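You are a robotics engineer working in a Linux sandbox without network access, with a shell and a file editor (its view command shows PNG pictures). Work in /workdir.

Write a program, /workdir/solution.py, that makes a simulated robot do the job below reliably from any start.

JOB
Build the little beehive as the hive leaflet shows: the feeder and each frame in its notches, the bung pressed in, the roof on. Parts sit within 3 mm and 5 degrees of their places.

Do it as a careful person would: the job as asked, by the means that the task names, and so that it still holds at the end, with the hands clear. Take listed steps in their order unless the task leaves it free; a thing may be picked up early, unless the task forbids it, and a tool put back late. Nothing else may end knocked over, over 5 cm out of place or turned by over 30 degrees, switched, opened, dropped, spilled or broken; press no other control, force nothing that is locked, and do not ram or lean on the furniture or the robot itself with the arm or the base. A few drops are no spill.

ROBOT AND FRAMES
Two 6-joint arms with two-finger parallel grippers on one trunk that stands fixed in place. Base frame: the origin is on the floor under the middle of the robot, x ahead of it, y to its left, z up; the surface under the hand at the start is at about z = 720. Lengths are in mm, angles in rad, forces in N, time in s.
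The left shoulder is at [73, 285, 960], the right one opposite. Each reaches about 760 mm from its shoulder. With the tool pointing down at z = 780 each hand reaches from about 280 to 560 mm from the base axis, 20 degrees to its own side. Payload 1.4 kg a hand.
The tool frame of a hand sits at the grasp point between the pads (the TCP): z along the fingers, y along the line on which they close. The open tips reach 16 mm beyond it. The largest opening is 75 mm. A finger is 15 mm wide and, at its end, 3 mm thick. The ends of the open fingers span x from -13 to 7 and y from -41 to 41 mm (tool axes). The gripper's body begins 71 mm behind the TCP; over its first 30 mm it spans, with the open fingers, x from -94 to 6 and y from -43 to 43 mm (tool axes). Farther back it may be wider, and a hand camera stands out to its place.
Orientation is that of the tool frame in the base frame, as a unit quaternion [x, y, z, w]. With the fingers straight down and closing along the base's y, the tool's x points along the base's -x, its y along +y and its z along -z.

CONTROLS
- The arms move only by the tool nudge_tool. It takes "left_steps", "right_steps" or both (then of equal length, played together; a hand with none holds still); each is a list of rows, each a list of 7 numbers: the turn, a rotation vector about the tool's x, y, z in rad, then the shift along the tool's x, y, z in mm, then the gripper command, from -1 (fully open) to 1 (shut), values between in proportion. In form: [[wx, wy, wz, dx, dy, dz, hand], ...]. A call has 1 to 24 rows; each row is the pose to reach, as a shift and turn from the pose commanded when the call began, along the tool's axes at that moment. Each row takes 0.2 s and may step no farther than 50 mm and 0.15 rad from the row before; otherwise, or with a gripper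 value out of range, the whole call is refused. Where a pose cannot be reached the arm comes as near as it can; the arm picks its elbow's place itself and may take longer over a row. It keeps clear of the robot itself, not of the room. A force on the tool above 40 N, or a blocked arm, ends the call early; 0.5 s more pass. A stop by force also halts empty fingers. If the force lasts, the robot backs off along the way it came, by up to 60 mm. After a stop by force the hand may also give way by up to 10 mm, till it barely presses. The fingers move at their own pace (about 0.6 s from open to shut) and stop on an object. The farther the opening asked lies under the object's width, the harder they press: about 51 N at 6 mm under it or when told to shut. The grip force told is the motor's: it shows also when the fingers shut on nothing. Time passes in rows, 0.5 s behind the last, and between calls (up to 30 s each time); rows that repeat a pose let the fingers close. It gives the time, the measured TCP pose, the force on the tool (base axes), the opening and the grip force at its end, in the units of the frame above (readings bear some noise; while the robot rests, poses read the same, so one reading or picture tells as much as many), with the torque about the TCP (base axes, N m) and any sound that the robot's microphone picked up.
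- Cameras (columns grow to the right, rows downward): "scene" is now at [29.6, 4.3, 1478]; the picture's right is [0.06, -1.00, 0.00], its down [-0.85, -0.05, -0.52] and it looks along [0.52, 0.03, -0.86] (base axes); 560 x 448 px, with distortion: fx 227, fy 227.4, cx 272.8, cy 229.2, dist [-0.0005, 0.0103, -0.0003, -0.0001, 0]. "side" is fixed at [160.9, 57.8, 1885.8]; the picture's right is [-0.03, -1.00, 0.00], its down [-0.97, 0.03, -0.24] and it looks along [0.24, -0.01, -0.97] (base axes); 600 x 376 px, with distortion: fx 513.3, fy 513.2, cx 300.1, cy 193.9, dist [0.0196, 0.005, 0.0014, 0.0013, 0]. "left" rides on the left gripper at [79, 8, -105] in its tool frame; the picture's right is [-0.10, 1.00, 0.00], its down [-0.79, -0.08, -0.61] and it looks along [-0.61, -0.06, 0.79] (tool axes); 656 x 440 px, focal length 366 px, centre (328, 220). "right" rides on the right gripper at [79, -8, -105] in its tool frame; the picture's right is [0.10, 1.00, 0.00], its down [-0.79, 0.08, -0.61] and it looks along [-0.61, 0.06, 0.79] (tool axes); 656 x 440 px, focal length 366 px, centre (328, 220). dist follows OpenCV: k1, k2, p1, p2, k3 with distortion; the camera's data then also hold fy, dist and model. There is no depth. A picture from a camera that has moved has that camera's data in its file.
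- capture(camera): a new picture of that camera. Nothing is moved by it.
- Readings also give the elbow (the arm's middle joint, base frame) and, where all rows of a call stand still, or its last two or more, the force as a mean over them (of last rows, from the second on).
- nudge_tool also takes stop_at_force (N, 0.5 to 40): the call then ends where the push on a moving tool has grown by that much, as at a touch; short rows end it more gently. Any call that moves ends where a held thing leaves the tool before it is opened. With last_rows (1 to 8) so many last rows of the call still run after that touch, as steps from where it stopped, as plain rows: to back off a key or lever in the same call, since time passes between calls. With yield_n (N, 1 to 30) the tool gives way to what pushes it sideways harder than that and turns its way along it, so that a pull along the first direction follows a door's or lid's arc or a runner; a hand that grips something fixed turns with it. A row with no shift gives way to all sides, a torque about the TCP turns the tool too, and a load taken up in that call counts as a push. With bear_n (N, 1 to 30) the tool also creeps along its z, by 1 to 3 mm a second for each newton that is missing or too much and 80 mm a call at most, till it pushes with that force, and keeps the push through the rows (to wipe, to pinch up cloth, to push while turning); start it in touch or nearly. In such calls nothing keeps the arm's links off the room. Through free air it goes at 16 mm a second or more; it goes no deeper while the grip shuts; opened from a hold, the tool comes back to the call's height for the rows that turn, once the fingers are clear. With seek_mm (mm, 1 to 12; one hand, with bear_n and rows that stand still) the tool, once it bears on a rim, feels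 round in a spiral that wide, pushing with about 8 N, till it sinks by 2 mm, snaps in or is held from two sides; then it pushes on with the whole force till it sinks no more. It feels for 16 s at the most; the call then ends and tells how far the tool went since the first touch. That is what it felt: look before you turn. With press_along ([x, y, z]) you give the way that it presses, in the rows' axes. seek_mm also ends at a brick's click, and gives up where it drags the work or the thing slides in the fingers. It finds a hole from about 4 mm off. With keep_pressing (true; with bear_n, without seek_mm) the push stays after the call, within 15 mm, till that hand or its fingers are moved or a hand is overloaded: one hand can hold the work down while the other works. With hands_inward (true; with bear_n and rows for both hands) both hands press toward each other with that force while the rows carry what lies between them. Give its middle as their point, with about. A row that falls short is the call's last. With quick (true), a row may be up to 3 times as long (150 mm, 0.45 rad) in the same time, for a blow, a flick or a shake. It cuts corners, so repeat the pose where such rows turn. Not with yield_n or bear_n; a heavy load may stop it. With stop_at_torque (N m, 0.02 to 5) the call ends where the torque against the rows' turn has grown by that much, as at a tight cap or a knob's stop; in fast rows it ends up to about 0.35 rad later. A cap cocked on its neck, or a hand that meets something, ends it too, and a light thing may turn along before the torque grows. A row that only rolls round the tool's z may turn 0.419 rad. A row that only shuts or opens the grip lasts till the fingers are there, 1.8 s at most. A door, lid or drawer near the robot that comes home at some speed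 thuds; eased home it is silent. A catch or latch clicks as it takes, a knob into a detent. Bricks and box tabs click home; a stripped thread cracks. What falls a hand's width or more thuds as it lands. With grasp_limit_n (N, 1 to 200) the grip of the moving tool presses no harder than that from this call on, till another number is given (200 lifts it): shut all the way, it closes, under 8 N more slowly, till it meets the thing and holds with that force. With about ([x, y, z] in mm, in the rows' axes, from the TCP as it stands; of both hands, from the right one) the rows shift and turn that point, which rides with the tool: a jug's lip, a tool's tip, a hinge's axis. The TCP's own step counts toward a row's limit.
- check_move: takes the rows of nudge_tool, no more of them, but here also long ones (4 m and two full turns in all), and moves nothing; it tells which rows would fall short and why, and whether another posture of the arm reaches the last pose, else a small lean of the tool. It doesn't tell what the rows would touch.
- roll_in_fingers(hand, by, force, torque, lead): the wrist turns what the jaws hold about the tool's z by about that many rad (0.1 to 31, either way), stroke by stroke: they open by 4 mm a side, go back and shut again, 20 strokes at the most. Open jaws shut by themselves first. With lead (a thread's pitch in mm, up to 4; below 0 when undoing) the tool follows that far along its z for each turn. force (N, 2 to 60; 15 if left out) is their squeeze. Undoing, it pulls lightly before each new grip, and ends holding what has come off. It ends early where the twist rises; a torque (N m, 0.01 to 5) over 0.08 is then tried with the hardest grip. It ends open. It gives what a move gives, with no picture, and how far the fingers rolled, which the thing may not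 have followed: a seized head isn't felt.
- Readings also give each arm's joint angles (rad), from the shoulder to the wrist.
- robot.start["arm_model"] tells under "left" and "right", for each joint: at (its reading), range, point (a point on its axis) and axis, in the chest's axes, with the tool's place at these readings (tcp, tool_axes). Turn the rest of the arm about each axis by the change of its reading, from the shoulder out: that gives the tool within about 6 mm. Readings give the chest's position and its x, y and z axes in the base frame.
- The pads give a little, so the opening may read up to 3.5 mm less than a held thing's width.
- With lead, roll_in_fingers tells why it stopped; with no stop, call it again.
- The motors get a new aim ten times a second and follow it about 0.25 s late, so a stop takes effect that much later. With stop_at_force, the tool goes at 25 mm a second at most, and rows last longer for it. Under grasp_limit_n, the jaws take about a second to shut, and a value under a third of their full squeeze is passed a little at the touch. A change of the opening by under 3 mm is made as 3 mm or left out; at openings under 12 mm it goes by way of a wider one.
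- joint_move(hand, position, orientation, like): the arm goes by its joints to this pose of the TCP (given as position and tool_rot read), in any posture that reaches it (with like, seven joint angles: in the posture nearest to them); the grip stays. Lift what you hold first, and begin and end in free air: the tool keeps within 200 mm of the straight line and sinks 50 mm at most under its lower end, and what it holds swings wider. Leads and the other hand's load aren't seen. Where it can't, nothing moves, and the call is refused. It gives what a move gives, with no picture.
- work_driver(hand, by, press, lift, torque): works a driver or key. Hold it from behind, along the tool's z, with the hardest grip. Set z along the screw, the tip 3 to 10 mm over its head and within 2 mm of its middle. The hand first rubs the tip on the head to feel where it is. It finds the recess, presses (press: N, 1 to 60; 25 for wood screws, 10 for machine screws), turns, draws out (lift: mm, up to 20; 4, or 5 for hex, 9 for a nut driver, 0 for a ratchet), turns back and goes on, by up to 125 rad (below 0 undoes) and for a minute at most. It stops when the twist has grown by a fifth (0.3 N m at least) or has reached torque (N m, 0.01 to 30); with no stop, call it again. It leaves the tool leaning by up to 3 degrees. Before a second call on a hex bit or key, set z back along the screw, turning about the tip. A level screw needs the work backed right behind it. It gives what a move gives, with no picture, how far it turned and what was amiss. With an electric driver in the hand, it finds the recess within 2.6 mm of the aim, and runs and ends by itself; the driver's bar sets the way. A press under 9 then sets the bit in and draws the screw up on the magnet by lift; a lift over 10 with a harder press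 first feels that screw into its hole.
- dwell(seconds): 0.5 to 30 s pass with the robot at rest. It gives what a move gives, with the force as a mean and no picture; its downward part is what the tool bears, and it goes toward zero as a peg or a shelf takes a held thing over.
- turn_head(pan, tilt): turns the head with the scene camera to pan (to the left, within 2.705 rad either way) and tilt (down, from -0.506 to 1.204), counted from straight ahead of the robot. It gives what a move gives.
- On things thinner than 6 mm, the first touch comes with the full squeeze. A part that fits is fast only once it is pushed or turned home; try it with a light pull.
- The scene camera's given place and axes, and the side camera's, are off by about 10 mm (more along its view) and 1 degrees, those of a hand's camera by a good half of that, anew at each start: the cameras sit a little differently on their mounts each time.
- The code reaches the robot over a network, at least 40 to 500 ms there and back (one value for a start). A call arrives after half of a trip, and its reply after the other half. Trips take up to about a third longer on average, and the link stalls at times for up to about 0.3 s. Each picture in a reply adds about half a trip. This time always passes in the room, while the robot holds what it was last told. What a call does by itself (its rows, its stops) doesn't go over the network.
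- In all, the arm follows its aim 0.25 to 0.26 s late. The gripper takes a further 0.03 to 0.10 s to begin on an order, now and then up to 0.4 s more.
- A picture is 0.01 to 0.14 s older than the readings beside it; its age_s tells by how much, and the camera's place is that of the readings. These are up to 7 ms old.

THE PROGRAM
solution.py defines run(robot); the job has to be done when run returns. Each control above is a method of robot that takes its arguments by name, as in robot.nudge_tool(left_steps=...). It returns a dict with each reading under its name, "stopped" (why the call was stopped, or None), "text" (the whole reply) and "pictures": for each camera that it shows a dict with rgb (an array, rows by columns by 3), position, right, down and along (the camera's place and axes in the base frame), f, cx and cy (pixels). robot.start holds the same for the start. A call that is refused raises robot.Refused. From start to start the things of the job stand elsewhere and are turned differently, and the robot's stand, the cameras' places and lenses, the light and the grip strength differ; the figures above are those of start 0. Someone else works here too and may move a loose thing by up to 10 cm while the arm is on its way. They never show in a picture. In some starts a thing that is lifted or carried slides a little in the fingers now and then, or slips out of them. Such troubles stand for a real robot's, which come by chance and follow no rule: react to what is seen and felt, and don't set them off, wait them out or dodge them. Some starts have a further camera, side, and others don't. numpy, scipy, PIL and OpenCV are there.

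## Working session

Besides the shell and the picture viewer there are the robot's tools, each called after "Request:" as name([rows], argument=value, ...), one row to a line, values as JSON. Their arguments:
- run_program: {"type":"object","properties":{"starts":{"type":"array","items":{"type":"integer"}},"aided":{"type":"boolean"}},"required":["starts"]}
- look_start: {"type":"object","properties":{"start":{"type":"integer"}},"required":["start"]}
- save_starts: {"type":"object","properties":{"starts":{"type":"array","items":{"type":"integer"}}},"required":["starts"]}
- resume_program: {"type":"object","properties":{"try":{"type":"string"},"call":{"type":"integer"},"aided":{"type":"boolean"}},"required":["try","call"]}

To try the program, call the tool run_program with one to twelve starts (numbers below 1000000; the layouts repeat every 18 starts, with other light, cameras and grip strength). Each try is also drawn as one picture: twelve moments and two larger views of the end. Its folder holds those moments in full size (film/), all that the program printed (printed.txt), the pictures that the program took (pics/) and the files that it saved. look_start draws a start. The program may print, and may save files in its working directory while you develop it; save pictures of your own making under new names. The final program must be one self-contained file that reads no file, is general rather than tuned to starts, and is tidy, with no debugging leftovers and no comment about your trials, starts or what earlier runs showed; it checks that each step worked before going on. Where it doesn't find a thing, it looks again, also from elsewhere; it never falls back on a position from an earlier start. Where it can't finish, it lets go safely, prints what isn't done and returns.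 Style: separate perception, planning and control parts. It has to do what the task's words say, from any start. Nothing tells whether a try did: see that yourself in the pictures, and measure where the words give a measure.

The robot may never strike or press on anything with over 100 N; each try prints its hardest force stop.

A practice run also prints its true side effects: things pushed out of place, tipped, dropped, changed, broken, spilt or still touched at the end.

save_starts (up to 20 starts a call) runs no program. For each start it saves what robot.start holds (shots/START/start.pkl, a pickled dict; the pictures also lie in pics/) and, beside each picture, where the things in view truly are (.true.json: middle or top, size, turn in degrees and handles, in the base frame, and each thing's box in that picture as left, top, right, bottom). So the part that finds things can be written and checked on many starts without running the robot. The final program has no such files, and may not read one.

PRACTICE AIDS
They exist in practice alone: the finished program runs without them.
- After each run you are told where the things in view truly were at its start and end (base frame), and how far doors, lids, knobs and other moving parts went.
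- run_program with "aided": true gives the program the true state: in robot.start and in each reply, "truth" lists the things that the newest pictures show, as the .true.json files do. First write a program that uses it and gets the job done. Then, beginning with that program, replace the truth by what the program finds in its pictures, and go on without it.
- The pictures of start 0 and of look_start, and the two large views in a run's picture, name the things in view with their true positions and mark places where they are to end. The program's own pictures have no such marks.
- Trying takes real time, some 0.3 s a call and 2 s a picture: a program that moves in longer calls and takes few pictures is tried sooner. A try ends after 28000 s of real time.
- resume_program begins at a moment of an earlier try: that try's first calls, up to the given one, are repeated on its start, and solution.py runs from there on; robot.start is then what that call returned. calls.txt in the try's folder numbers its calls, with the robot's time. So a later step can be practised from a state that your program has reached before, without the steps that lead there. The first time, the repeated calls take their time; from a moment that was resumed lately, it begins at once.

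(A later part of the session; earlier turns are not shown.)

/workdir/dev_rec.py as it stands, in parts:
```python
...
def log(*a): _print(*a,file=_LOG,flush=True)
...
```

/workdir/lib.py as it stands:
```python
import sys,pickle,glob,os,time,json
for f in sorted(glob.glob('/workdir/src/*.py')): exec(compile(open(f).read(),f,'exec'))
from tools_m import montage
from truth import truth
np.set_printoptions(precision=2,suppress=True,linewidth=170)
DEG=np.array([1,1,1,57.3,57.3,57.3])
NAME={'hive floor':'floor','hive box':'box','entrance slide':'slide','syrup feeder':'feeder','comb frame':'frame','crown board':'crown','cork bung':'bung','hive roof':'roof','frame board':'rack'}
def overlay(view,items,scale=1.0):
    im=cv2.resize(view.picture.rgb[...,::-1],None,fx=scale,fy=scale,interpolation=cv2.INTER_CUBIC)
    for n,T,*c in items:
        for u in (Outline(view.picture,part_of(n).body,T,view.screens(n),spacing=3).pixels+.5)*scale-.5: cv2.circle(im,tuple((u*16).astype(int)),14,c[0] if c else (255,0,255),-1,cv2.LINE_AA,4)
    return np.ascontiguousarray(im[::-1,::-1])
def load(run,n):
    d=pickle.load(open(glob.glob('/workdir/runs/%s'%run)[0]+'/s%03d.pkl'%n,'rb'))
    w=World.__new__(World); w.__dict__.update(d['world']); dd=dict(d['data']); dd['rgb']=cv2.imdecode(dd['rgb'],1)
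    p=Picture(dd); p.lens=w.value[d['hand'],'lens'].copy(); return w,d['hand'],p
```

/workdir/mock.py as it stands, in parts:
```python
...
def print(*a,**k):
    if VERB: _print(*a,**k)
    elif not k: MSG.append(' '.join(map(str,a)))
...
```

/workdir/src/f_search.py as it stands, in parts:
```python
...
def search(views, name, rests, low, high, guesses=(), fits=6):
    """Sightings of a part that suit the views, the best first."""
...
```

```bash
cd /workdir/runs/024_start20; grep -E "PLAN|PRINT|feel|misfit|NOTE.*(stopped|heard)" log.txt | cut -c1-150 | awk '/PLAN feeder/{f=1} /PLAN crown/{f=0} f' | head -120
```

```text
PLAN feeder ['r w18 t39 a0 @[-0.  0.  0.]']
PLAN feeder ['r w18 t39 a0 @[ 1. -0.  2.]']
  feel True [1.1 4.2] [-0.6, -0.2, 0.6] call 126
  misfit feeder [1.7 1.7] sd [0.8 0.4 0.4 0.4 0.3 0.3] [  1.3 -85.   92.9]
  misfit feeder [0.4 0.9] sd [0.6 0.2 0.3 0.4 0.2 0.2] [  0.1 -85.4  92.5]
  misfit feeder [0.4 0.9] sd [0.6 0.2 0.3 0.4 0.2 0.2] [  0.1 -85.4  92.5]
  misfit feeder [0.4 0.9] sd [0.6 0.2 0.3 0.4 0.2 0.2] [  0.1 -85.4  92.5]
PLAN frame 1 ['l w18 t39 a0 @[-20.   0.   0.]']
PLAN frame 1 ['l w18 t39 a0 @[-20.  -0.   0.]']
  feel False [ 4.8 13.7] [-5.3, 3.5, 0.1] call 152
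  feel False [ 3.9 12.9] [-0.2, -0.5, 3.9] call 158
  feel False [ 4.3 13.9] [-0.3, -0.1, 2.3] call 163
  feel False [ 3.7 13.4] [-0.1, 0.1, 2.4] call 170
  feel False [ 4.7 13.3] [1.7, -1.3, 2.3] call 175
  feel False [ 4.3 13.3] [-0.1, -1.4, 1.9] call 179
  feel False [ 4.6 15.1] [-0.9, -0.1, 1.4] call 184
  feel False [ 4.6 13.9] [-1.1, 0.3, 2.5] call 189
PRINT Trouble: the frame 1 did not go into its place.
PLAN frame 1 ['l w18 t39 a0 @[-19.  -0.   0.]']
  feel False [ 3.4 14.1] [-0.9, 1.3, 2.6] call 203
  feel False [ 4.1 14.1] [0.6, 1.0, 2.6] call 208
  feel False [ 4.1 14.2] [-0.8, 0.0, 3.8] call 212
  feel False [1.7 6.5] [-4.1, 1.5, 1.9] call 217
  feel False [ 4.2 13.6] [-0.5, -0.3, 2.6] call 225
  feel False [ 4.9 14.6] [4.2, -1.7, 2.5] call 230
  feel False [ 4.3 14.2] [-0.3, -0.3, 0.0] call 235
  feel False [ 4.  13.9] [-0.2, -0.2, 1.0] call 240
PRINT Trouble: the frame 1 did not go into its place.
PLAN frame 1 ['l w18 t40 a0 @[-19.   0.   2.]']
  feel False [ 4.3 14.5] [-2.1, 0.7, 3.7] call 256
  feel True [1.6 2.2] [4.8, -3.5, 1.6] call 263
  misfit frame 1 [1.3 0.3] sd [0.6 0.4 0.4 0.3 0.3 0.3] [ 1.3 85.1 92.3]
  misfit frame 1 [0.6 0.8] sd [0.6 0.2 0.3 0.4 0.3 0.2] [ 0.5 85.1 92.6]
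  misfit frame 1 [0.6 0.8] sd [0.6 0.2 0.3 0.4 0.3 0.2] [ 0.5 85.1 92.6]
  misfit frame 1 [0.6 0.8] sd [0.6 0.2 0.3 0.4 0.3 0.2] [ 0.5 85.1 92.6]
PLAN frame 2 ['l w18 t49 a0 @[-20.   0.   0.]']
PLAN frame 2 ['l w18 t50 a0 @[-21.  -0.   1.]']
  feel True [0.4 2.4] [-2.5, 1.4, 3.2] call 290
  misfit frame 2 [1.  0.9] sd [0.8 0.5 0.4 0.4 0.4 0.5] [ 0.7 51.4 92.5]
  misfit frame 2 [0.8 3.6] sd [2.7 2.8 1.1 0.8 0.8 2. ] [-1.8 49.6 93.3]
  misfit frame 2 [0.3 3.6] sd [0.7 0.5 1.6 1.3 0.6 0.2] [-0.1 51.1 95.2]
  misfit frame 2 [0.9 3.1] sd [0.3 0.2 0.6 0.2 0.3 0.1] [ 0.5 51.3 94.5]
PLAN frame 2 ['l w18 t29 a0 @[0. 0. 0.]']
PLAN frame 2 ['l w18 t30 a0 @[-1. -0.  2.]']
  feel False [ 4.8 14. ] [3.4, -1.4, 2.6] call 324
  feel False [ 1.2 11.6] [0.1, 0.3, 0.1] call 329
  feel True [1.2 2.9] [5.3, -2.7, 0.0] call 338
  misfit frame 2 [1.  0.4] sd [0.6 0.4 0.4 0.3 0.3 0.3] [-0.3 51.9 92.4]
  misfit frame 2 [1.1 0.6] sd [0.5 0.2 0.3 0.3 0.3 0.2] [-0.3 51.8 92.4]
  misfit frame 2 [1.1 0.6] sd [0.5 0.2 0.3 0.3 0.3 0.2] [-0.3 51.8 92.4]
  misfit frame 2 [1.1 0.6] sd [0.5 0.2 0.3 0.3 0.3 0.2] [-0.3 51.8 92.4]
PLAN frame 3 ['r w18 t49 a0 @[0. 0. 0.]']
PLAN frame 3 ['r w18 t50 a0 @[0. 0. 2.]']
  feel True [1.  2.5] [1.1, 1.8, 1.6] call 369
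  misfit frame 3 [0.7 1.3] sd [1.2 0.9 0.9 0.5 0.4 0.4] [ 0.1 17.8 93. ]
  misfit frame 3 [0.5 1.4] sd [0.7 0.4 0.3 0.8 0.3 0.3] [ 0.  17.7 93. ]
  misfit frame 3 [0.5 1.4] sd [0.7 0.4 0.3 0.8 0.3 0.3] [ 0.  17.7 93. ]
  misfit frame 3 [0.5 1.4] sd [0.7 0.4 0.3 0.8 0.3 0.3] [ 0.  17.7 93. ]
PLAN frame 4 ['r w18 t49 a0 @[0. 0. 0.]']
PLAN frame 4 ['r w18 t50 a0 @[1. 0. 0.]']
  feel True [2.3 3.3] [5.7, 4.2, 1.3] call 400
  misfit frame 4 [7.1 1.9] sd [1.1 0.7 1.  0.5 1.1 0.4] [ -7.4 -15.1  92.7]
  feel False [ 3.9 15.8] [3.9, 4.6, 1.7] call 411
  feel False [ 2.9 14.8] [-1.0, -0.7, 1.3] call 418
  feel False [ 0.4 12.3] [1.1, 1.1, -0.1] call 426
  feel False [ 1.8 17.1] [-1.8, 0.8, 6.4] call 434
  feel False [ 1.2 15.6] [-3.3, 0.4, 3.9] call 440
  feel False [ 1.8 14.8] [1.3, 3.2, 3.7] call 448
  feel False [ 0.5 16.1] [-3.6, -1.5, 3.9] call 456
PRINT Trouble: the frame 4 did not go into its place.
PLAN frame 4 ['r w18 t51 a0 @[ 2.  2. -0.]']
  feel False [ 5.  15.2] [-3.6, -2.3, 4.0] call 472
  feel False [ 6.3 18.1] [4.2, 4.3, 3.6] call 480
  feel False [ 4.8 14.7] [1.0, 3.0, 4.3] call 485
  feel False [ 2.5 14.6] [-12.6, -6.3, 2.5] call 493
  feel False [ 5.3 17.6] [-3.3, -0.2, 0.3] call 501
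  feel False [ 3.4 14.5] [-4.2, 0.1, 3.8] call 509
  feel False [ 6.1 16.1] [-6.0, -1.6, 2.9] call 517
  feel False [ 3.4 14.5] [-0.4, 0.1, 1.0] call 525
PRINT Trouble: the frame 4 did not go into its place.
PLAN frame 4 ['r w18 t51 a0 @[ 1.  1. -0.]']
  feel False [ 3.7 15.2] [-1.7, -2.2, 2.9] call 540
  feel False [ 1.9 13.4] [-4.3, -3.5, 0.8] call 548
  feel True [1.1 6.4] [-4.3, -2.3, 1.1] call 556
  misfit frame 4 [3.2 2.5] sd [1.9 1.3 1.6 0.5 2.2 0.5] [ -2.3 -15.3  93.8]
  feel False [ 2.9 16.4] [0.6, 3.4, 4.8] call 564
  feel False [ 1.2 12.8] [-0.2, 0.0, 1.1] call 572
  feel False [ 1.  14.9] [-4.6, -3.3, 2.5] call 577
  feel False [ 3.1 14.3] [-0.7, 0.4, 0.7] call 585
  feel False [ 3.7 14.2] [0.6, 0.2, 1.1] call 590
PRINT Trouble: the frame 4 did not go into its place.
PLAN frame 4 ['r w18 t51 a0 @[0. 1. 2.]']
  feel True [0.4 4.1] [0.7, 1.6, 0.2] call 610
  misfit frame 4 [1.2 1.1] sd [1.9 0.7 1.6 0.5 2.2 0.5] [ -0.9 -16.5  92.9]
  misfit frame 4 [1.5 1.9] sd [0.6 0.3 0.4 0.6 0.2 0.2] [ -1.2 -16.9  93.4]
  misfit frame 4 [1.5 1.9] sd [0.6 0.3 0.4 0.6 0.2 0.2] [ -1.2 -16.9  93.4]
  misfit frame 4 [1.5 1.9] sd [0.6 0.3 0.4 0.6 0.2 0.2] [ -1.2 -16.9  93.4]
PLAN frame 5 ['r w18 t39 a0 @[-20.   0.   0.]']
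PLAN frame 5 ['r w18 t39 a0 @[-22.   0.   1.]']
  feel False [ 4. 13.] [-6.0, -4.1, 2.9] call 639
  feel False [ 4.  14.4] [-1.5, -0.4, 1.8] call 643
  feel False [1.7 7.1] [1.8, 0.4, 2.5] call 650
  feel False [ 3.9 14.1] [-0.5, -0.7, 0.7] call 655
  feel False [ 3.1 14.3] [-6.6, -4.6, 0.4] call 659
  feel False [ 2.1 11.5] [0.2, 0.4, 1.2] call 665
  feel False [1.7 8.1] [5.0, 3.8, 3.9] call 672
  feel False [ 3.3 14.3] [-2.9, -2.0, 0.5] call 676
PRINT Trouble: the frame 5 did not go into its place.
PLAN frame 5 ['r w18 t39 a0 @[-20.   0.   1.]']
  feel True [1.5 2.8] [0.3, 1.6, 2.0] call 691
  misfit frame 5 [1.4 0.4] sd [1.1 0.5 0.9 0.4 1.  0.4] [  1.2 -50.8  92. ]
  misfit frame 5 [0.3 1.6] sd [0.6 0.3 0.4 0.7 0.2 0.2] [ -0.4 -50.8  93.5]
  misfit frame 5 [0.3 1.6] sd [0.6 0.3 0.4 0.7 0.2 0.2] [ -0.4 -50.8  93.5]
  misfit frame 5 [0.3 1.6] sd [0.6 0.3 0.4 0.7 0.2 0.2] [ -0.4 -50.8  93.5]
```

```bash
cd /workdir/runs/024_start20; awk '/PLAN frame 1/{c++} c==2' log.txt | cut -c1-150 | sed -n '1,50p'; awk '$1>=146 && $1<=166' trace.txt
```

```text
PLAN frame 1 ['l w18 t39 a0 @[-20.  -0.   0.]']
  go left [545.  136.3 947. ] call 145
  go right [484.1  47.7 947.8] call 146
shot 47 left call 147 t 286 real 1224 cpu 84 mem 546
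   see box True 0.88 n343 [ 1.4  1.2  0.5  0.1 -0.1  0.1]
   see frame 1 True 0.87 n78 [-0.6  0.   0.   0.1  0.1  0.1]
shot 48 right call 148 t 286 real 1229 cpu 85 mem 546
   see box True 0.72/0.72 n464 [-0.3  0.9 -1.1 -0.1 -0.  -0.1]
   see frame 1 True 0.92 n236 [-1.4 -0.4 -0.1 -0.1  0.3  0.2]
  line_up [ 3.1 -0.6] call 148
shot 49 left call 150 t 290 real 1249 cpu 85 mem 546
   see box True 0.84 n337 [ 0.1 -0.2 -0.3  0.1  0.  -0.1]
   see frame 1 True 0.79 n39 [ 0.2 -0.   0.3  0.  -0.3 -0.1]
shot 50 right call 151 t 290 real 1254 cpu 86 mem 546
   see box True 0.72/0.72 n395 [ 0.3  0.1 -0.2 -0.  -0.1 -0. ]
   see frame 1 True 0.84 n172 [-0.2 -0.2 -0.4 -0.2 -0.1 -0.1]
  line_up [1.  1.2] call 151
  feel False [ 4.8 13.7] [-5.3, 3.5, 0.1] call 152
shot 51 left call 154 t 294 real 1279 cpu 86 mem 546
   see box True 0.83 n336 [ 0.4 -0.   0.7 -0.  -0.1 -0. ]
   see frame 1 True 0.78/0.91/0.89 n36 [ 1.3  0.1  0.1  0.6 -0.1  0.1]
shot 52 right call 155 t 294 real 1285 cpu 87 mem 546
   see box True 0.73/0.73 n393 [ 0.2 -0.1 -0.1 -0.  -0.1 -0.1]
   see frame 1 True 0.84 n167 [-0.3 -0.1 -0.7 -0.1  0.2  0. ]
  line_up [0.4 0. ] call 157
  feel False [ 3.9 12.9] [-0.2, -0.5, 3.9] call 158
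shot 53 left call 160 t 299 real 1316 cpu 87 mem 546
   see box True 0.84 n334 [ 0.   0.2 -0.1 -0.   0.   0. ]
   see frame 1 True 0.83 n36 [ 0.5  0.   0.7  0.  -0.3 -0. ]
shot 54 right call 161 t 299 real 1320 cpu 88 mem 546
   see box True 0.74/0.74 n391 [ 0.3 -0.1 -0.1 -0.  -0.1 -0.1]
   see frame 1 True 0.83 n167 [-0.2 -0.2 -0.3 -0.1  0.  -0.1]
  line_up [ 0.6 -1. ] call 162
  feel False [ 4.3 13.9] [-0.3, -0.1, 2.3] call 163
shot 55 left call 165 t 304 real 1343 cpu 88 mem 546
   see box True 0.85 n336 [ 0.2 -0.2  0.4  0.  -0.1 -0. ]
   see frame 1 True 0.84 n38 [ 0.3  0.   0.2  0.  -0.1  0. ]
shot 56 right call 166 t 304 real 1347 cpu 89 mem 546
   see box True 0.73/0.73 n391 [ 0.1  0.1 -0.   0.  -0.  -0. ]
   see frame 1 True 0.85 n167 [-0.6 -0.  -0.3 -0.   0.2 -0. ]
  line_up [0.7 1.3] call 169
  feel False [ 3.7 13.4] [-0.1, 0.1, 2.4] call 170
shot 57 left call 172 t 310 real 1376 cpu 89 mem 546
   see box True 0.84 n334 [ 0.1  0.5  0.  -0.  -0.   0.1]
   see frame 1 True 0.77/0.88/0.88 n38 [ 0.1 -0.1  0.2 -0.1 -0.5 -0. ]
shot 58 right call 173 t 310 real 1380 cpu 90 mem 546
   see box True 0.74/0.74 n393 [ 0.1 -0.3  0.1  0.  -0.  -0. ]
   see frame 1 True 0.84 n173 [ 0.2 -0.3 -0.5 -0.1  0.  -0.1]
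  line_up [0.8 1.6] call 174
  feel False [ 4.7 13.3] [1.7, -1.3, 2.3] call 175
146 r 18 t285.8 [482.8  47.1 948.7] lead [ 0.5  1.8 -1.9] [-0.   0.5  0.2] F [ 0.9 -1.2  0.1] w 75.0 0.0 
149 l 9 t289.7 [545.1 135.2 865.7] lead [ 1.  -0.6 -0.9] [-0.  -0.3 -0.2] F [-0.3 -0.3  0.8] w 17.1 53.9 
152 l 3 t292.7 [547.6 132.8 859.4] lead [-1.2  1.8 -7. ] [0.3 0.7 0.1] F [-5.3  3.5  0.1] w 17.1 54.1 
153 l 2 t293.7 [545.3 135.7 863.1] lead [ 2.4 -0.8  7.4] [-0.2 -0.6  0. ] F [ 5.3 -2.6 -1.3] w 17.1 54.2 
156 l 1 t296.2 [544.9 135.9 865.3] lead [ 2.7 -0.9  4.8] [-0.2 -0.7 -0.1] F [-3.8  1.5 -1.2] w 17.1 54.2 
157 l 1 t297.0 [545.5 135.3 865.8] lead [ 2.4 -1.5  3.9] [-0.3 -0.8 -0.2] F [-0.5 -0.2 -0.7] w 17.1 54.2 
158 l 3 t298.3 [548.7 134.8 859.5] lead [-1.5 -0.4 -5.2] [ 0.   0.3 -0.3] F [-0.2 -0.5  3.9] w 17.1 54.1 
159 l 2 t299.4 [544.9 135.8 863.9] lead [ 3.2 -2.2  8.6] [-0.4 -1.1 -0.1] F [-4.1  1.9 -1.1] w 17.1 53.9 
162 l 1 t301.8 [545.1 135.8 864.4] lead [ 3.4 -0.6  6.3] [-0.3 -0.7  0.3] F [ 0.8  0.3 -0.9] w 17.1 53.8 
163 l 3 t303.0 [548.3 134.2 860. ] lead [-0.6  0.1 -4.6] [-0.   0.4  0.1] F [-0.3 -0.1  2.3] w 17.1 54.0 
164 l 2 t304.1 [545.4 135.4 864.1] lead [ 3.6 -1.1  9.5] [-0.6 -1.   0.3] F [-0.1 -0.2 -1.1] w 17.1 53.7 
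```

```bash
cd /workdir; cat > stats.py <<'E'
import sys,re,glob
for d in sorted(glob.glob('runs/%s_start*'%sys.argv[1]),key=lambda d:int(d.split('start')[1])):
    out=[];cur=None;t='?'
    for l in open(d+'/log.txt'):
        m=re.match(r'PLAN (\w+(?: \d)?) ',l)
        if m and m[1]!=cur: cur=m[1]; out.append(' '+cur.replace('frame ','f')+':')
        if l.startswith('  feel'): out.append('+' if 'True' in l else '-')
        if l.startswith('PRINT Trouble'): out.append('!')
        if l.startswith('  fingers') and l.split()[2]=='0': out.append('g')
        if 'heard: ' in l: out.append('<'+re.search(r"heard: ([a-z, ]+)",l)[1]+'>')
        m=re.match(r'shot (\d+) .* t (\d+) real (\d+)',l)
        if m: t='shots %s t %s real %s'%m.groups()
    print(d.split('/')[1],t,'\n  ',''.join(out))
    if len(sys.argv)>2:
        for l in open(d+'/log.txt'):
            if l.startswith('PRINT'): print('      ',l[6:130].rstrip())
E
python stats.py 024
```

```text
024_start18 shots 131 t 708 real 3194 
    box:g+ slide:gg+ feeder:g+ f1:g------+ f2:g+ f3:g--+ f4:g+ f5:g+ crown:g!gg+ bung:g+<snap>!g!g!g!g!g!!g!g!g!g!g!
024_start20 shots 302 t 1365 real 6882 
    box:g+ slide:gg+ feeder:g+ f1:g--------!g--------!g-+ f2:g+g--+ f3:g+ f4:g+-------!g--------!g--+-----!g+ f5:g--------!g+ crown:gg+g+ bung:g+!g+!g++!g++!g+-+!g+!!g!g<thud, thud>
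024_start21 shots 137 t 712 real 3441 
    box:g!gg+ slide:gg+ feeder:g-+ f1:g+ f2:g+ f3:g+ f4:g+ f5:g+ crown:g!gg+ bung:g+<snap> roof:g+
024_start23 shots 143 t 768 real 3842 
    box:g+ slide:gg+ feeder:g-+ f1:g--+ f2:g+ f3:g+ f4:g+ f5:g+ crown:gg+++ bung:g+<snap> roof:g-+
024_start29 shots 197 t 979 real 5128 
    box:g+ slide:gg+ feeder:g----+ f1:g-+ f2:g-+ f3:g-----+ f4:g--+ f5:g---+ crown:g+ bung:g+!g+!g++++-+--!gg+<snap>!g!g!
024_start34 shots 147 t 792 real 3893 
    box:g+ slide:gg+ feeder:g+ f1:g+ f2:g---+ f3:g+ f4:g-+ f5:g+ crown:g+ bung:g+<snap> roof:g+g+
```

```bash
cd /workdir; ls runs/024_start23 | grep -v "^s[0-9]" ; ls shots | head -30; ls shots/12/pics; cat why.py; cat reach.py | head -40; cat mock.py
```

```text
calls.pkl
calls.txt
film
film.png
log.txt
pics
printed.txt
solution.py
trace.txt
0
1
10
11
12
13
14
15
16
17
18
19
2
20
21
22
23
24
25
26
27
28
29
3
30
31
32
33
34
35
000_left.json
000_left.png
000_left.true.json
000_right.json
000_right.png
000_right.true.json
000_scene.json
000_scene.png
000_scene.true.json
000_side.json
000_side.png
000_side.true.json
# why.py layout part : which grasps are reachable at the start, and what blocks them
from reach import *
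i,name=int(sys.argv[1]),sys.argv[2]; w=world_for(i,name); part=part_of(name); T=w.pose(name); print(T.round(2)); print('in rack',(inverse(w.pose('rack'))@T)[:3,3], apply(inverse(w.pose('rack'))@T,part.body.corners).min(0), apply(inverse(w.pose('rack'))@T,part.body.corners).max(0))
B={n:[(part_of(n).body,w.pose(n))] for n in w.holder}; B['trunk']=[(TRUNK,pose())]; B['table']=[(TABLE_TOP,pose())]; B['around']=[(SURROUNDINGS,w.pose('floor'))]
rows=[]
for h in SIDE:
    sp=Space(w,h,())
    for k,g in enumerate(part.grasps):
        q,m=sp.solve(np.array([T@g.T@shift(z=-d) for d in (0,10,22,36,APPROACH)]))
        if m.min()>0:
            c={n:Space(w,h,b).clearance(q,g.opening,8.).min() for n,b in B.items()}
            rows.append((min(c.values()),h,k,g.width,round(float(m.min()),2),(g.T@shift(z=8))[:3,3].round(),(T@g.T)[:3,2].round(2),{n:round(float(v),1) for n,v in c.items() if v<6}))
for r in sorted(rows,key=lambda r:-r[0])[:int(sys.argv[3]) if sys.argv[3:] else 8]: print(*r[1:])
t=time.time(); L=plan_legs(w,name); print(L and [(l.hand,l.grasp.width,l.end.in_air) for l in L],time.time()-t)
from lib import *
TRUE=pickle.load(open('/workdir/v/truth18.pkl','rb'))
def world_for(i,name):
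    P=TRUE[i]; w=World(); w.surveyed=True
    for h in SIDE: w.read(h,shift(270,300*SIDE[h],1100)@DOWN); w.width[h]=75.
    w.put('floor',P['floor'],spread(1,1)); w.put('rack',P['rack'],spread(1,1)); done=True
    for n,s in SEATS.items():
        if n==name: done=False
        T=w.pose(s.base)@s.place if done else P[n].copy()
        if not done and n not in FRAMES and T[2,3]<800: T[2,3]+=max(0,720-apply(T,part_of(n).body.corners)[:,2].min())
        w.put(n,T,spread(1,1))
    return w
def best(w,name,T,grasps,hands=SIDE,app=(0,15,35)):
    out=[]; bodies=obstacles(w,[name]); G=np.array([g.T for g in grasps]); part=part_of(name)
    for h in hands:
        sp=Space(w,h,bodies+[(part.body,T)]*(name!='bung')); q,m=sp.solve(T@G); m=np.minimum(m,sp.solve(shift(z=25)@T@G)[1])
        for k in np.argsort(-m):
            if m[k]<0: break
            g=grasps[k]; c=sp.clearance(sp.solve(np.array([T@g.T@shift(z=-d) for d in app]))[0],g.opening,8.).min()
            if c>1: out.append((h[0],round(float(m[k]),2),g.tag,round(float(c),1)))
            if len(out)>=(3 if h=='left' else 6): break
    return out
def fam(tip,across,down,width,pitches,shifts,room,roll=0,yaw=0):
    out=[]
    for p in pitches:
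        for s in shifts:
            for g in pinches(tip,across,down,width,(p,),(s,),room):
                c=np.array(tip,float)-8*np.array(down); al=np.cross(across,down)
                M=pose(c)@from_twist(np.r_[0,0,0,np.radians(yaw)*np.array(down)])@from_twist(np.r_[0,0,0,np.radians(roll)*al])@pose(-c)
                g.T=pose(-np.array(down)*abs(np.sin(np.radians(roll)))*(width/2+room-3))@M@g.T; g.tag=(p,s,roll,yaw); out.append(g)
    return out
if __name__=='__main__':
  for i in range(18):
    w=world_for(i,'roof'); T=w.pose('roof'); S=w.pose('box')@SEATS['roof'].place
    G=fam((0,0,48),X,-UP,14.2,range(-35,91,5),(0,12,-12,22,-22,30,-30,36,-36),10)
    print(i,'roof',T[:3,3].round(),'yaw %d'%yaw_of(T),'floor',S[:2,3].round(),'\n   pick',best(w,'roof',T,G)[:2],'\n   place',best(w,'roof',S,G)[:4])
# offline logic test: kinematic robot, perception faked from the truth.  mock.py layout[,..] [parts..]
import sys,os,pickle,time,glob,traceback
for f in sorted(glob.glob('/workdir/src/*.py')): exec(compile(open(f).read(),f,'exec'))
np.set_printoptions(precision=1,suppress=True,linewidth=200)
TRUE=pickle.load(open('/workdir/v/truth18.pkl','rb')); VERB=os.environ.get('V')
def say(*a):
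    if VERB: print('   ',*a,flush=True)
class Mock:
    class Refused(Exception): pass
    def __init__(s,i):
        s.rng=r=np.random.default_rng(i); s.P={k:v.copy() for k,v in TRUE[i%18].items() if k!='stock'}; s.t=0; s.calls=0
        for n in s.P:   # rest on whatever is below
            if n in('slide','roof','crown','feeder','bung','box') and not (n=='feeder' and s.P[n][2,3]>803):
                low=apply(s.P[n],part_of(n).body.corners)[:,2].min(); s.P[n][2,3]+=max(0,720-low)
        s.off={h:r.normal(size=6)*np.radians([1,1,1.2,1.8,1.8,1.8]) for h in SIDE}; s.base={h:shoulder(h)@from_twist(r.normal(size=6)*[4,4,3,.006,.006,.006]) for h in SIDE}
        s.mount={h:CAMERA_MOUNT[h]@from_twist(r.normal(size=6)*[3,3,3,.008,.008,.008]) for h in SIDE}
        s.told={'left':shift(274,13,984)@DOWN,'right':shift(286,-270,1022)@DOWN}; s.cmd=dict(s.told); s.w={h:75.0 for h in SIDE}; s.hold={}; s.hits={}
        s.start=s.reply(None)
    def links(s,h,told=None):
        q=joint_angles(shoulder(h),s.told[h] if told is None else told)
        return link_poses(s.base[h],q+s.off[h]+FLEX*gravity_torques(link_poses(shoulder(h),q),*(s.world.load[h] if hasattr(s,'world') else ())))
    def reply(s,stopped):
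        r=dict(t=s.t,stopped=stopped,text='',pictures={})
        for h in SIDE: r.update({h+'_position':s.told[h][:3,3].copy(),h+'_tool_rot':Rotation.from_matrix(s.told[h][:3,:3]).as_quat(),h+'_width':s.w[h],h+'_force':[0,0,0],h+'_grasp_force':50.0*(h in s.hold)})
        return r
    def extent(s,h,T):
        back,front=-9,5; pts=np.array([(x,y,z) for x,z in ((0,13),(0,8),(-8,6),(3,4),(-8,0)) for y in np.arange(-s.w[h]/2-.01,s.w[h]/2+.2,.2)]); best=None
        for n,P in s.P.items():
            if n in('rack','floor'): continue
            loc=apply(inverse(P)@T,pts); ins=np.min([so.depth(loc) for so in part_of(n).body.solids],0)<0
            if ins.any() and (best is None or ins.sum()>best[0]): best=(ins.sum(),n,pts[ins,1].min(),pts[ins,1].max())
        return best
    def nudge_tool(s,left_steps=None,right_steps=None,**o):
        s.calls+=1; h='left' if left_steps else 'right'; rows=left_steps or right_steps; C=s.cmd[h]; last=pose(); stopped=None
        assert 1<=len(rows)<=24
        for v in rows:
            D=from_twist(np.r_[v[3:6],v[:3]]); mm,deg=gap(last,D); assert mm<=50 and deg<=8.59,(mm,deg); last=D; s.t+=.2
            q=joint_angles(shoulder(h),C@D); qc=np.clip(q,JOINT_LOW,JOINT_HIGH); T=link_poses(shoulder(h),qc)[-1]; s.cmd[h]=T
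            if gap(T,C@D)[0]>8: s.hits['limit '+h]=round(max(s.hits.get('limit '+h,0),gap(T,C@D)[0]))
            qe=qc; ld=s.world.load[h]
            for _ in range(4 if ld else 0): LL=link_poses(shoulder(h),qe); qe=qc+(gravity_torques(LL,*ld)-gravity_torques(LL))/STIFFNESS
            T=link_poses(shoulder(h),qe+s.rng.normal(size=6)*.0007-np.clip(qe-joint_angles(shoulder(h),s.told[h]),-FRICTION,FRICTION))[-1]
            L=s.links(h,T); held=s.hold.get(h,(None,))[0]; both=held and s.hold.get(OTHER[h],(None,))[0]==held
            if held and not both:
                P=L[-1]@s.hold[h][1]; pts=apply(P,part_of(held).skin); old=apply(s.P[held],part_of(held).skin)
                seat=SEATS.get(held); floor=719.5
                if seat:
                    S=s.P[seat.base]@seat.place; e=apply(P,part_of(held).body.middle)-apply(S,part_of(held).body.middle)
                    if np.hypot(*e[:2])<6: floor=apply(S,part_of(held).skin)[:,2].min()-.3
                if pts[:,2].min()<floor and pts[:,2].min()<old[:,2].min():
                    k=np.clip((old[:,2].min()-floor)/(old[:,2].min()-pts[:,2].min()),0,1); T=blend(s.told[h],T,k); L=s.links(h,T); P=L[-1]@s.hold[h][1]; stopped='touch' if o else None
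                s.P[held]=P
                for n,Q in s.P.items():
                    if n!=held and not(held=='roof' and n not in('floor','rack')) and not(held=='bung' and n=='crown'):
                        d=distances(pts,[(part_of(n).body,Q)],5.0).min()
                        if d<-3.1: s.hits[f'{held}>{n}']=round(min(s.hits.get(f'{held}>{n}',0),d),1)
            s.told[h]=T
            balls=arm_balls(round(s.w[h])); pts=np.einsum('nij,nj->ni',L[balls[:,0].astype(int)][:,:3,:3],balls[:,1:4])+L[balls[:,0].astype(int)][:,:3,3]
            Lo=s.links(OTHER[h])
            for n,B in [(n,[(part_of(n).body,Q)]) for n,Q in s.P.items() if n!=held]+[('table',[(TABLE_TOP,pose())]),('around',[(SURROUNDINGS,s.P['floor'])]),('arm',[(gripper_body(round(s.w[OTHER[h]])),Lo[-1])]+[(b,Lo[k]) for k,b in LINK_BODIES])]:
                d=(distances(pts,B,balls[:,4]+5)-balls[:,4]).min()
                if d<-1 and n!='bung': s.hits[f'{h[0]}>{n}']=round(min(s.hits.get(f'{h[0]}>{n}',0),d),1); say('HIT',h,n,d,'call',s.calls,[f.name for f in traceback.extract_stack()[2:-3]])
            want=(1-v[6])*37.5
            if want>s.w[h]+1:
                s.hold.pop(h,None); s.w[h]=want
            elif h not in s.hold and want<s.w[h]-1:
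                e=s.extent(h,L[-1])
                if e and want<e[3]-e[2]:
                    G=inverse(L[-1])@s.P[e[1]]; k=np.argmax(np.abs(G[1,:3])); ax=G[:3,k]*np.sign(G[1,k])
                    if e[1]!='bung': G=from_twist(np.r_[0,0,0,np.cross(ax,Y)])@G
                    G=shift(y=-(e[2]+e[3])/2)@G; s.hold[h]=(e[1],G); s.P[e[1]]=L[-1]@G; s.w[h]=75.; e2=s.extent(h,L[-1]); s.w[h]=e2[3]-e2[2] if e2 and e2[1]==e[1] else e[3]-e[2]
                else: s.w[h]=want
            if stopped: break
        s.t+=.7
        return s.reply(stopped)
    def capture(s,camera):
        s.calls+=1; C=s.told[camera]@CAMERA_MOUNT[camera]
        return dict(pictures={camera:dict(rgb=np.zeros((440,656,3),np.uint8),f=366,cx=328,cy=220,position=C[:3,3],right=C[:3,0],down=C[:3,1],along=C[:3,2],
            true=(inverse(s.links(camera)[-1]@s.mount[camera]),{k:v.copy() for k,v in s.P.items()},inverse(s.mount[camera])))})
_init=Picture.__init__
def init(s,d): _init(s,d); s.true=d['true']
Picture.__init__=init
def candidates(p,body):
    back,P,tool=p.true
    return [back@T@A for n,T in {**P,'stock':P['rack']}.items() if part_of(n).body is body for A in part_of(n).alike] or [tool]
def fit_body(p,body,T,cov,screens=()):
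    G=min(candidates(p,body),key=lambda G:gap(G,T)[0]+2*gap(G,T)[1]); o=Outline(p,body,T,screens); v=to_twist(inverse(T)@G)
    if len(o)<8: return Match(T)
    if v@np.linalg.solve(cov+spread(.7,.3),v)>40: return Match(T,np.zeros((10,10)),np.zeros(10),.3,len(o),0)
    o=Outline(p,body,G,screens); J=o.jacobian(G)[1]; hits=np.bincount(body.edge[o.index])[body.edge[o.index]]; w=.6/(.5+.08*hits); e=np.random.normal(size=len(o))*.4
    return Match(G,J.T@(J*w[:,None]),J.T@(w*e),.85,len(o),1)
def search(views,name,rests,low,high,guesses=(),fits=6):
    out=[]; part=part_of(name)
    for n in views[-1].picture.true[1]:
        if part_of(n) is not part_of('rack' if name=='stock' else name): continue
        best=max(views,key=lambda v:len(Outline(v.picture,part.body,v.picture.true[0]@v.picture.true[1][n],v.arms))); G=best.picture.true[0]@views[-1].picture.true[1][n]
        m=fit_body(best.picture,part.body,G,spread(1,1),best.arms); T=best.camera@G
        if m.count>25 and (np.array(low)-90<T[:2,3]).all() and (T[:2,3]<np.array(high)+90).all() and not is_taken(views[0].world,name,T):
            x=Sighting(name,T,doubt_about(part.body.middle,1.5,1)); x.hits,x.count,x.match=.85*m.count,m.count,m; out.append(x)
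    return out
_plan=plan_legs
def plan_legs(w,n,*a,**k):
    t=time.time(); L=_plan(w,n,*a,**k); txt=L and ' '.join('%s%s(w%d t%d%s)'%(l.hand[0],'~'*l.end.in_air,l.grasp.width,tilt_of(l.end.T@l.grasp.T@DOWN),' a%d'%l.grasp.askew if l.grasp.askew else '') for l in L)
    say('PLAN',n,txt,'%.1fs'%(time.time()-t)); PL.setdefault(n,txt); return L
_bi=Builder.__init__
def bi(s,r): _bi(s,r); r.world=s.world
Builder.__init__=bi
_print=print; MSG=[]
def print(*a,**k):
    if VERB: _print(*a,**k)
    elif not k: MSG.append(' '.join(map(str,a)))
Handler.press_home=lambda s,h: (s.arms.line(h,shift(z=-2)@s.world.pose(h),touching=True),True)[1]
if os.environ.get('PRE'): exec(open(os.environ['PRE']).read())
if __name__=='__main__':
    if sys.argv[2:]:
        for k in list(SEATS):
            if k not in sys.argv[2:]: del SEATS[k]
    for i in map(int,sys.argv[1].split(',')):
        PL={}; MSG.clear(); np.random.seed(i); m=Mock(i); t=time.time()
        try: run(m)
        except Exception: _print(traceback.format_exc())
        bad={n:round(float(e)) for n,se in SEATS.items() if (e:=offset_of(n,m.P[n],m.P[se.base]@se.place))>3}
        _print(f'== {i} sim {m.t:.0f} cpu {time.time()-t:.0f} calls {m.calls} bad {bad} hits',{k:float(v) for k,v in m.hits.items()},'\n   ',{k:v for k,v in PL.items() if v is None or ') ' in v or ' a' in v or os.environ.get('ALL')},'\n   ',list(dict.fromkeys(MSG)),flush=True)
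```

```bash
cd /workdir; export OMP_NUM_THREADS=1 OPENBLAS_NUM_THREADS=1; python - <<'E'
import cv2,numpy as np,os
out=[]
for s in (12,15,13):
    for k in (s,s+18):
        p=f'shots/{k}/pics/000_side.png'
        if os.path.exists(p): out.append(cv2.resize(cv2.imread(p)[20:330,60:560],None,fx=1.3,fy=1.3,interpolation=cv2.INTER_CUBIC)); break
    else: out.append(cv2.resize(cv2.imread(f'shots/{s}/pics/000_scene.png')[100:310,100:440],(650,403),interpolation=cv2.INTER_CUBIC))
cv2.imwrite('v/out.png',np.hstack(out))
E
python why.py 12 slide 5; python why.py 15 slide 5; python why.py 13 feeder 6; nproc
```

```text
[[   0.31   -0.29   -0.9   506.85]
 [   0.1     0.96   -0.28 -124.73]
 [   0.95    0.      0.33  730.19]
 [   0.      0.      0.      1.  ]]
in rack [198.85 100.27   0.19] [120.75  47.78   0.19] [209.13 131.61  28.71]
right 126 66 0.99 [ 3.  0. 70.] [ 0.42  0.13 -0.9 ] {'box': -2.7, 'slide': 4.5, 'frame 2': -1.7, 'frame 3': 0.2}
right 124 66 0.37 [ 3.  0. 70.] [-0.07 -0.02 -1.  ] {'box': -4.6, 'slide': 4.5}
right 93 66 0.83 [ 3.  0. 50.] [ 0.18  0.06 -0.98] {'box': -4.6, 'slide': 4.5}
right 109 66 0.85 [ 3.  0. 62.] [ 0.18  0.06 -0.98] {'box': -4.8, 'slide': 4.5}
right 45 66 0.77 [ 5.  0. 20.] [ 0.18  0.06 -0.98] {'floor': 0.8, 'rack': 3.1, 'box': -5.2, 'slide': 4.5}
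None 16.704421997070312
[[   0.17   -0.28   -0.95  316.31]
 [   0.05    0.96   -0.27 -346.3 ]
 [   0.98    0.      0.17  729.28]
 [   0.      0.      0.      1.  ]]
in rack [-48.67 -45.29  -0.72] [-126.69  -87.13   -9.48] [-44.21 -12.72  16.46]
right 92 66 0.55 [ 3.  0. 50.] [ 0.08  0.02 -1.  ] {'rack': -13.6, 'slide': 4.5, 'frame 3': -11.0, 'frame 4': -3.8, 'frame 5': -2.8, 'trunk': -4.2}
right 29 66 0.44 [ 8.  0. 12.] [ 0.33  0.09 -0.94] {'rack': -15.2, 'slide': 4.5, 'frame 3': -8.6, 'frame 4': -4.5, 'frame 5': -3.2, 'trunk': -10.8}
right 108 66 0.51 [ 3.  0. 62.] [ 0.08  0.02 -1.  ] {'rack': -11.0, 'slide': 4.5, 'frame 3': -8.5, 'frame 4': -3.9, 'frame 5': 0.9, 'trunk': -15.2}
right 44 66 0.67 [ 5.  0. 20.] [ 0.08  0.02 -1.  ] {'rack': -14.3, 'slide': 4.5, 'frame 3': -15.6, 'frame 4': -7.9, 'frame 5': -7.9}
right 76 66 0.6 [ 3.  0. 38.] [ 0.08  0.02 -1.  ] {'rack': -15.7, 'slide': 4.5, 'frame 3': -13.3, 'frame 4': -5.0, 'frame 5': -5.0}
None 7.211280107498169
[[   0.26    0.97    0.    201.  ]
 [  -0.97    0.26    0.   -277.  ]
 [   0.      0.      1.    790.3 ]
 [   0.      0.      0.      1.  ]]
in rack [-112.5   -57.06   60.3 ] [-135.67 -116.8   -10.  ] [-89.32   2.68  70.6 ]
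right 2 18 0.39 [20.  0. -0.] [-0.04  0.17 -0.98] {'feeder': 4.4}
right 5 18 0.31 [20.  0. -1.] [ 0.  0. -1.] {'feeder': 4.4, 'trunk': 2.5}
right 0 18 0.34 [ 0.  0. -0.] [-0.04  0.17 -0.98] {'feeder': 4.4, 'trunk': 1.3}
right 8 18 0.27 [20.  0. -0.] [ 0.04 -0.17 -0.98] {'feeder': 4.4, 'trunk': -1.5}
right 3 18 0.28 [ 0.  0. -1.] [ 0.  0. -1.] {'feeder': 4.4, 'trunk': -2.7}
right 1 18 0.3 [-20.   0.  -0.] [-0.04  0.17 -0.98] {'feeder': 4.4, 'trunk': -3.9}
[('right', 18, False), ('right', 18, False)] 1.0981526374816895
1
```

View /workdir/v/out.png

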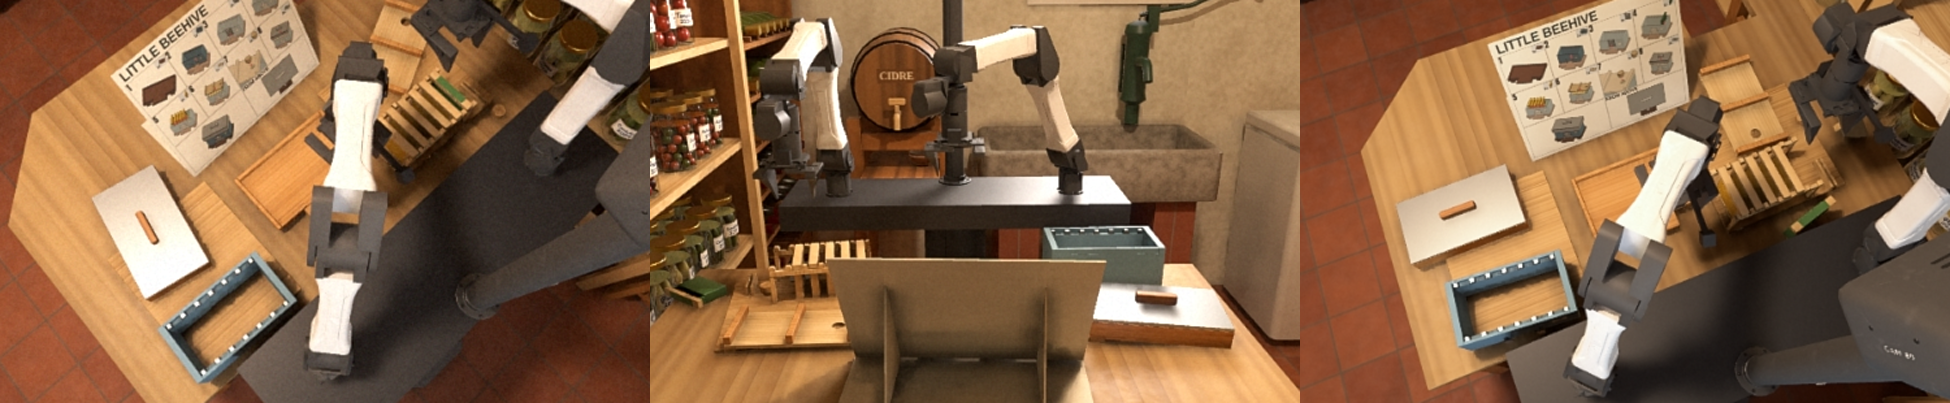

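```bash
cd /workdir/runs; awk '/PLAN roof/{f=1} f' 024_start34/log.txt | grep -vE "^shot|  go " | cut -c1-130 | sed -n '8,52p'; echo; awk '/PLAN crown/{f=1} /PLAN bung/{f=0} f' 024_start23/log.txt | grep -E "PLAN|feel|misfit|line_up|bear" | cut -c1-130
```

```text
   see roof True 0.81 n141 [ 0.4 -0.3  0.4 -0.  -0.  -0.1]
PLAN roof ['l w15 t24 a0 @[-0. -1. 58.]']
   see box None 0.00 n0 [-0.  0. -0.  0.  0.  0.]
   see roof True 0.76/0.78/0.77 n141 [-0.1  0.5  0.1  0.   0.2  0.1]
   see box True 0.80 n246 [-1.3  0.1 -0.1 -0.   0.1 -0.3]
   see roof True 0.84 n302 [-0.5  1.7  2.3 -0.1  0.2  0.1]
  line_up [2.7 1.5] call 408
   see box None 0.00 n0 [0. 0. 0. 0. 0. 0.]
   see roof True 0.74/0.80/0.80 n138 [-0.  -2.9 -1.   0.4 -0.7  0. ]
   see box True 0.81 n236 [-0.  -0.2  0.1 -0.1  0.  -0.1]
   see roof True 0.81 n321 [-0.1  0.2  0.2 -0.1  0.2 -0. ]
  line_up [1.1 0.9] call 413
  feel True [1.  2.6] [2.5, -1.0, -2.3] call 417
  bear -0.15 [473.   55.8 908.5] [-8.2, 3.6, -1.7] call 418
   see box None 0.00 n0 [0. 0. 0. 0. 0. 0.]
   see roof True 0.72/0.81 n139 [-0.1 -1.8 -0.2  0.3 -0.7 -0.1]
   see box True 0.78/0.82 n149 [-0.5 -0.9 -0.7 -0.6  0.4 -0.1]
   see roof True 0.80 n339 [-0.9  1.5  0.4 -0.4  0.8  0.1]
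  misfit roof [ 1.5 -0.4] sd [0.8 0.7 0.8 0.4 0.3 0.3] [ 0.2 -1.6 94.4]
  bear 0.0 [472.7  54.4 908.7] [-6.3, 4.7, -3.6] call 421
  fingers left 40 39.6 0.0 [-2.9, 1.2, -0.5]
   see box None 0.00 n0 [0. 0. 0. 0. 0. 0.]
   see roof True 0.81 n187 [ 2.  -0.  -0.8  0.4 -0.8  0.1]
   see box True 0.76/0.82 n159 [-0.6 -0.8 -0.3 -0.7  0.3 -0.1]
   see roof True 0.77/0.82 n393 [-0.9  0.2  0.1 -0.6  1.   0.1]
  misfit roof [ 2.2 -1.2] sd [0.6 0.4 0.6 0.2 0.2 0.2] [ 1.3 -1.8 93.3]
   see box True 0.82 n156 [ 0.6  2.4 -1.3  0.1  0.1  0.2]
   see roof True 0.66/0.78 n309 [ 1.3  0.5 -0.1 -0.   0.4 -0.6]
  misfit roof [ 2.9 -1.4] sd [1.  0.4 0.6 0.3 0.3 0.5] [ 2.5 -1.3 93.3]
   see box True 0.91 n36 [ 0.6  1.   0.9 -0.  -0.1  0.3]
   see roof True 0.64/0.66 n414 [ 0.7  0.3  0.1  0.  -0.1 -0.4]
  misfit roof [ 3.2 -1.6] sd [0.7 0.3 0.5 0.2 0.2 0.3] [ 2.9 -1.2 93.1]
PLAN roof ['l w15 t34 a0 @[ 0.  0. 57.]']
   see rack True 0.81 n110 [ 1.8  0.3  1.1  0.  -0.1  0.2]
   see roof True 0.73/0.79 n186 [-2.4 -4.  -1.2  0.2 -0.5  0.5]
  line_up [ 1.  -0.1] call 436
  line_up [0.4 0.6] call 437
  fingers left 0 15.8 51.0 [-1.0, 1.5, 0.8]
   see roof True 0.80 n133 [-0.2 -0.8 -0.1  0.2 -0.1 -0.4]
PLAN roof ['l w15 t35 a0 @[ 0.  1. 57.]']
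   see box None 0.00 n0 [0. 0. 0. 0. 0. 0.]
   see roof True 0.79 n134 [ 0.   0.1  0.  -0.  -0.  -0. ]
   see box True 0.81 n218 [ 1.7 -1.6  0.4  0.  -0.  -0.3]
   see roof True 0.79 n305 [ 0.5 -2.7  1.3 -0.3  0.3  0. ]
  line_up [2.7 2.4] call 445

PLAN crown ['r w13 t49 a30 @[ 0.  0. 20.]', 'l w13 t39 a0 @[ 0.  0. 20.]']
  line_up [1.2 1.3] call 310
  line_up [4.6 3.4] call 314
PLAN crown ['r w13 t50 a0 @[ 8. -0. 29.]', 'l w13 t39 a0 @[ 0.  0. 20.]']
  bear -0.15 [513.4 -17.  889.3] [-8.2, -3.2, 0.7] call 323
  bear 0.0 [515.  -19.1 890.4] [7.3, 1.2, -0.2] call 324
PLAN crown ['l w13 t39 a0 @[ 0.  0. 20.]']
  line_up [1.7 2.1] call 331
  line_up [ 0.9 -0.4] call 332
PLAN crown ['l w13 t39 a0 @[ 1. -0. 19.]']
  line_up [ 0.3 -0.6] call 341
  line_up [0.3 0.8] call 345
  feel True [0.8 1. ] [0.4, 0.1, 0.8] call 346
  bear -0.15 [510.5  -3.6 879.9] [5.3, -4.9, 3.2] call 347
  misfit crown [2.1 0.6] sd [0.5 0.3 0.2 0.1 0.1 0.2] [ -0.9  -1.9 105.2]
  line_up [ 0.5 -1. ] call 354
  feel True [1.4 1.2] [-0.2, 0.3, -0.4] call 355
  bear -0.15 [510.7  -3.2 879.3] [1.1, -0.8, 2.3] call 356
  misfit crown [2.4 0.3] sd [0.5 0.3 0.2 0.1 0.2 0.2] [  1.7   1.8 104.7]
  line_up [0.4 0.1] call 363
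  feel True [1.5 3.8] [-2.1, 2.4, -1.2] call 364
  bear -0.15 [508.5  -4.6 879.5] [0.2, -0.9, 1.2] call 365
  misfit crown [2.  0.8] sd [0.5 0.3 0.2 0.1 0.1 0.2] [  0.2   2.  105.2]
  bear 0.0 [508.8  -4.3 879.3] [-4.9, 4.4, -2.2] call 368
  misfit crown [1.8 0.5] sd [0.5 0.3 0.2 0.1 0.1 0.1] [  0.2   1.8 104.9]
  misfit crown [1.8 0.5] sd [0.5 0.3 0.2 0.1 0.1 0.1] [  0.2   1.8 104.9]
  misfit crown [1.8 0.5] sd [0.5 0.3 0.2 0.1 0.1 0.1] [  0.2   1.8 104.9]
```

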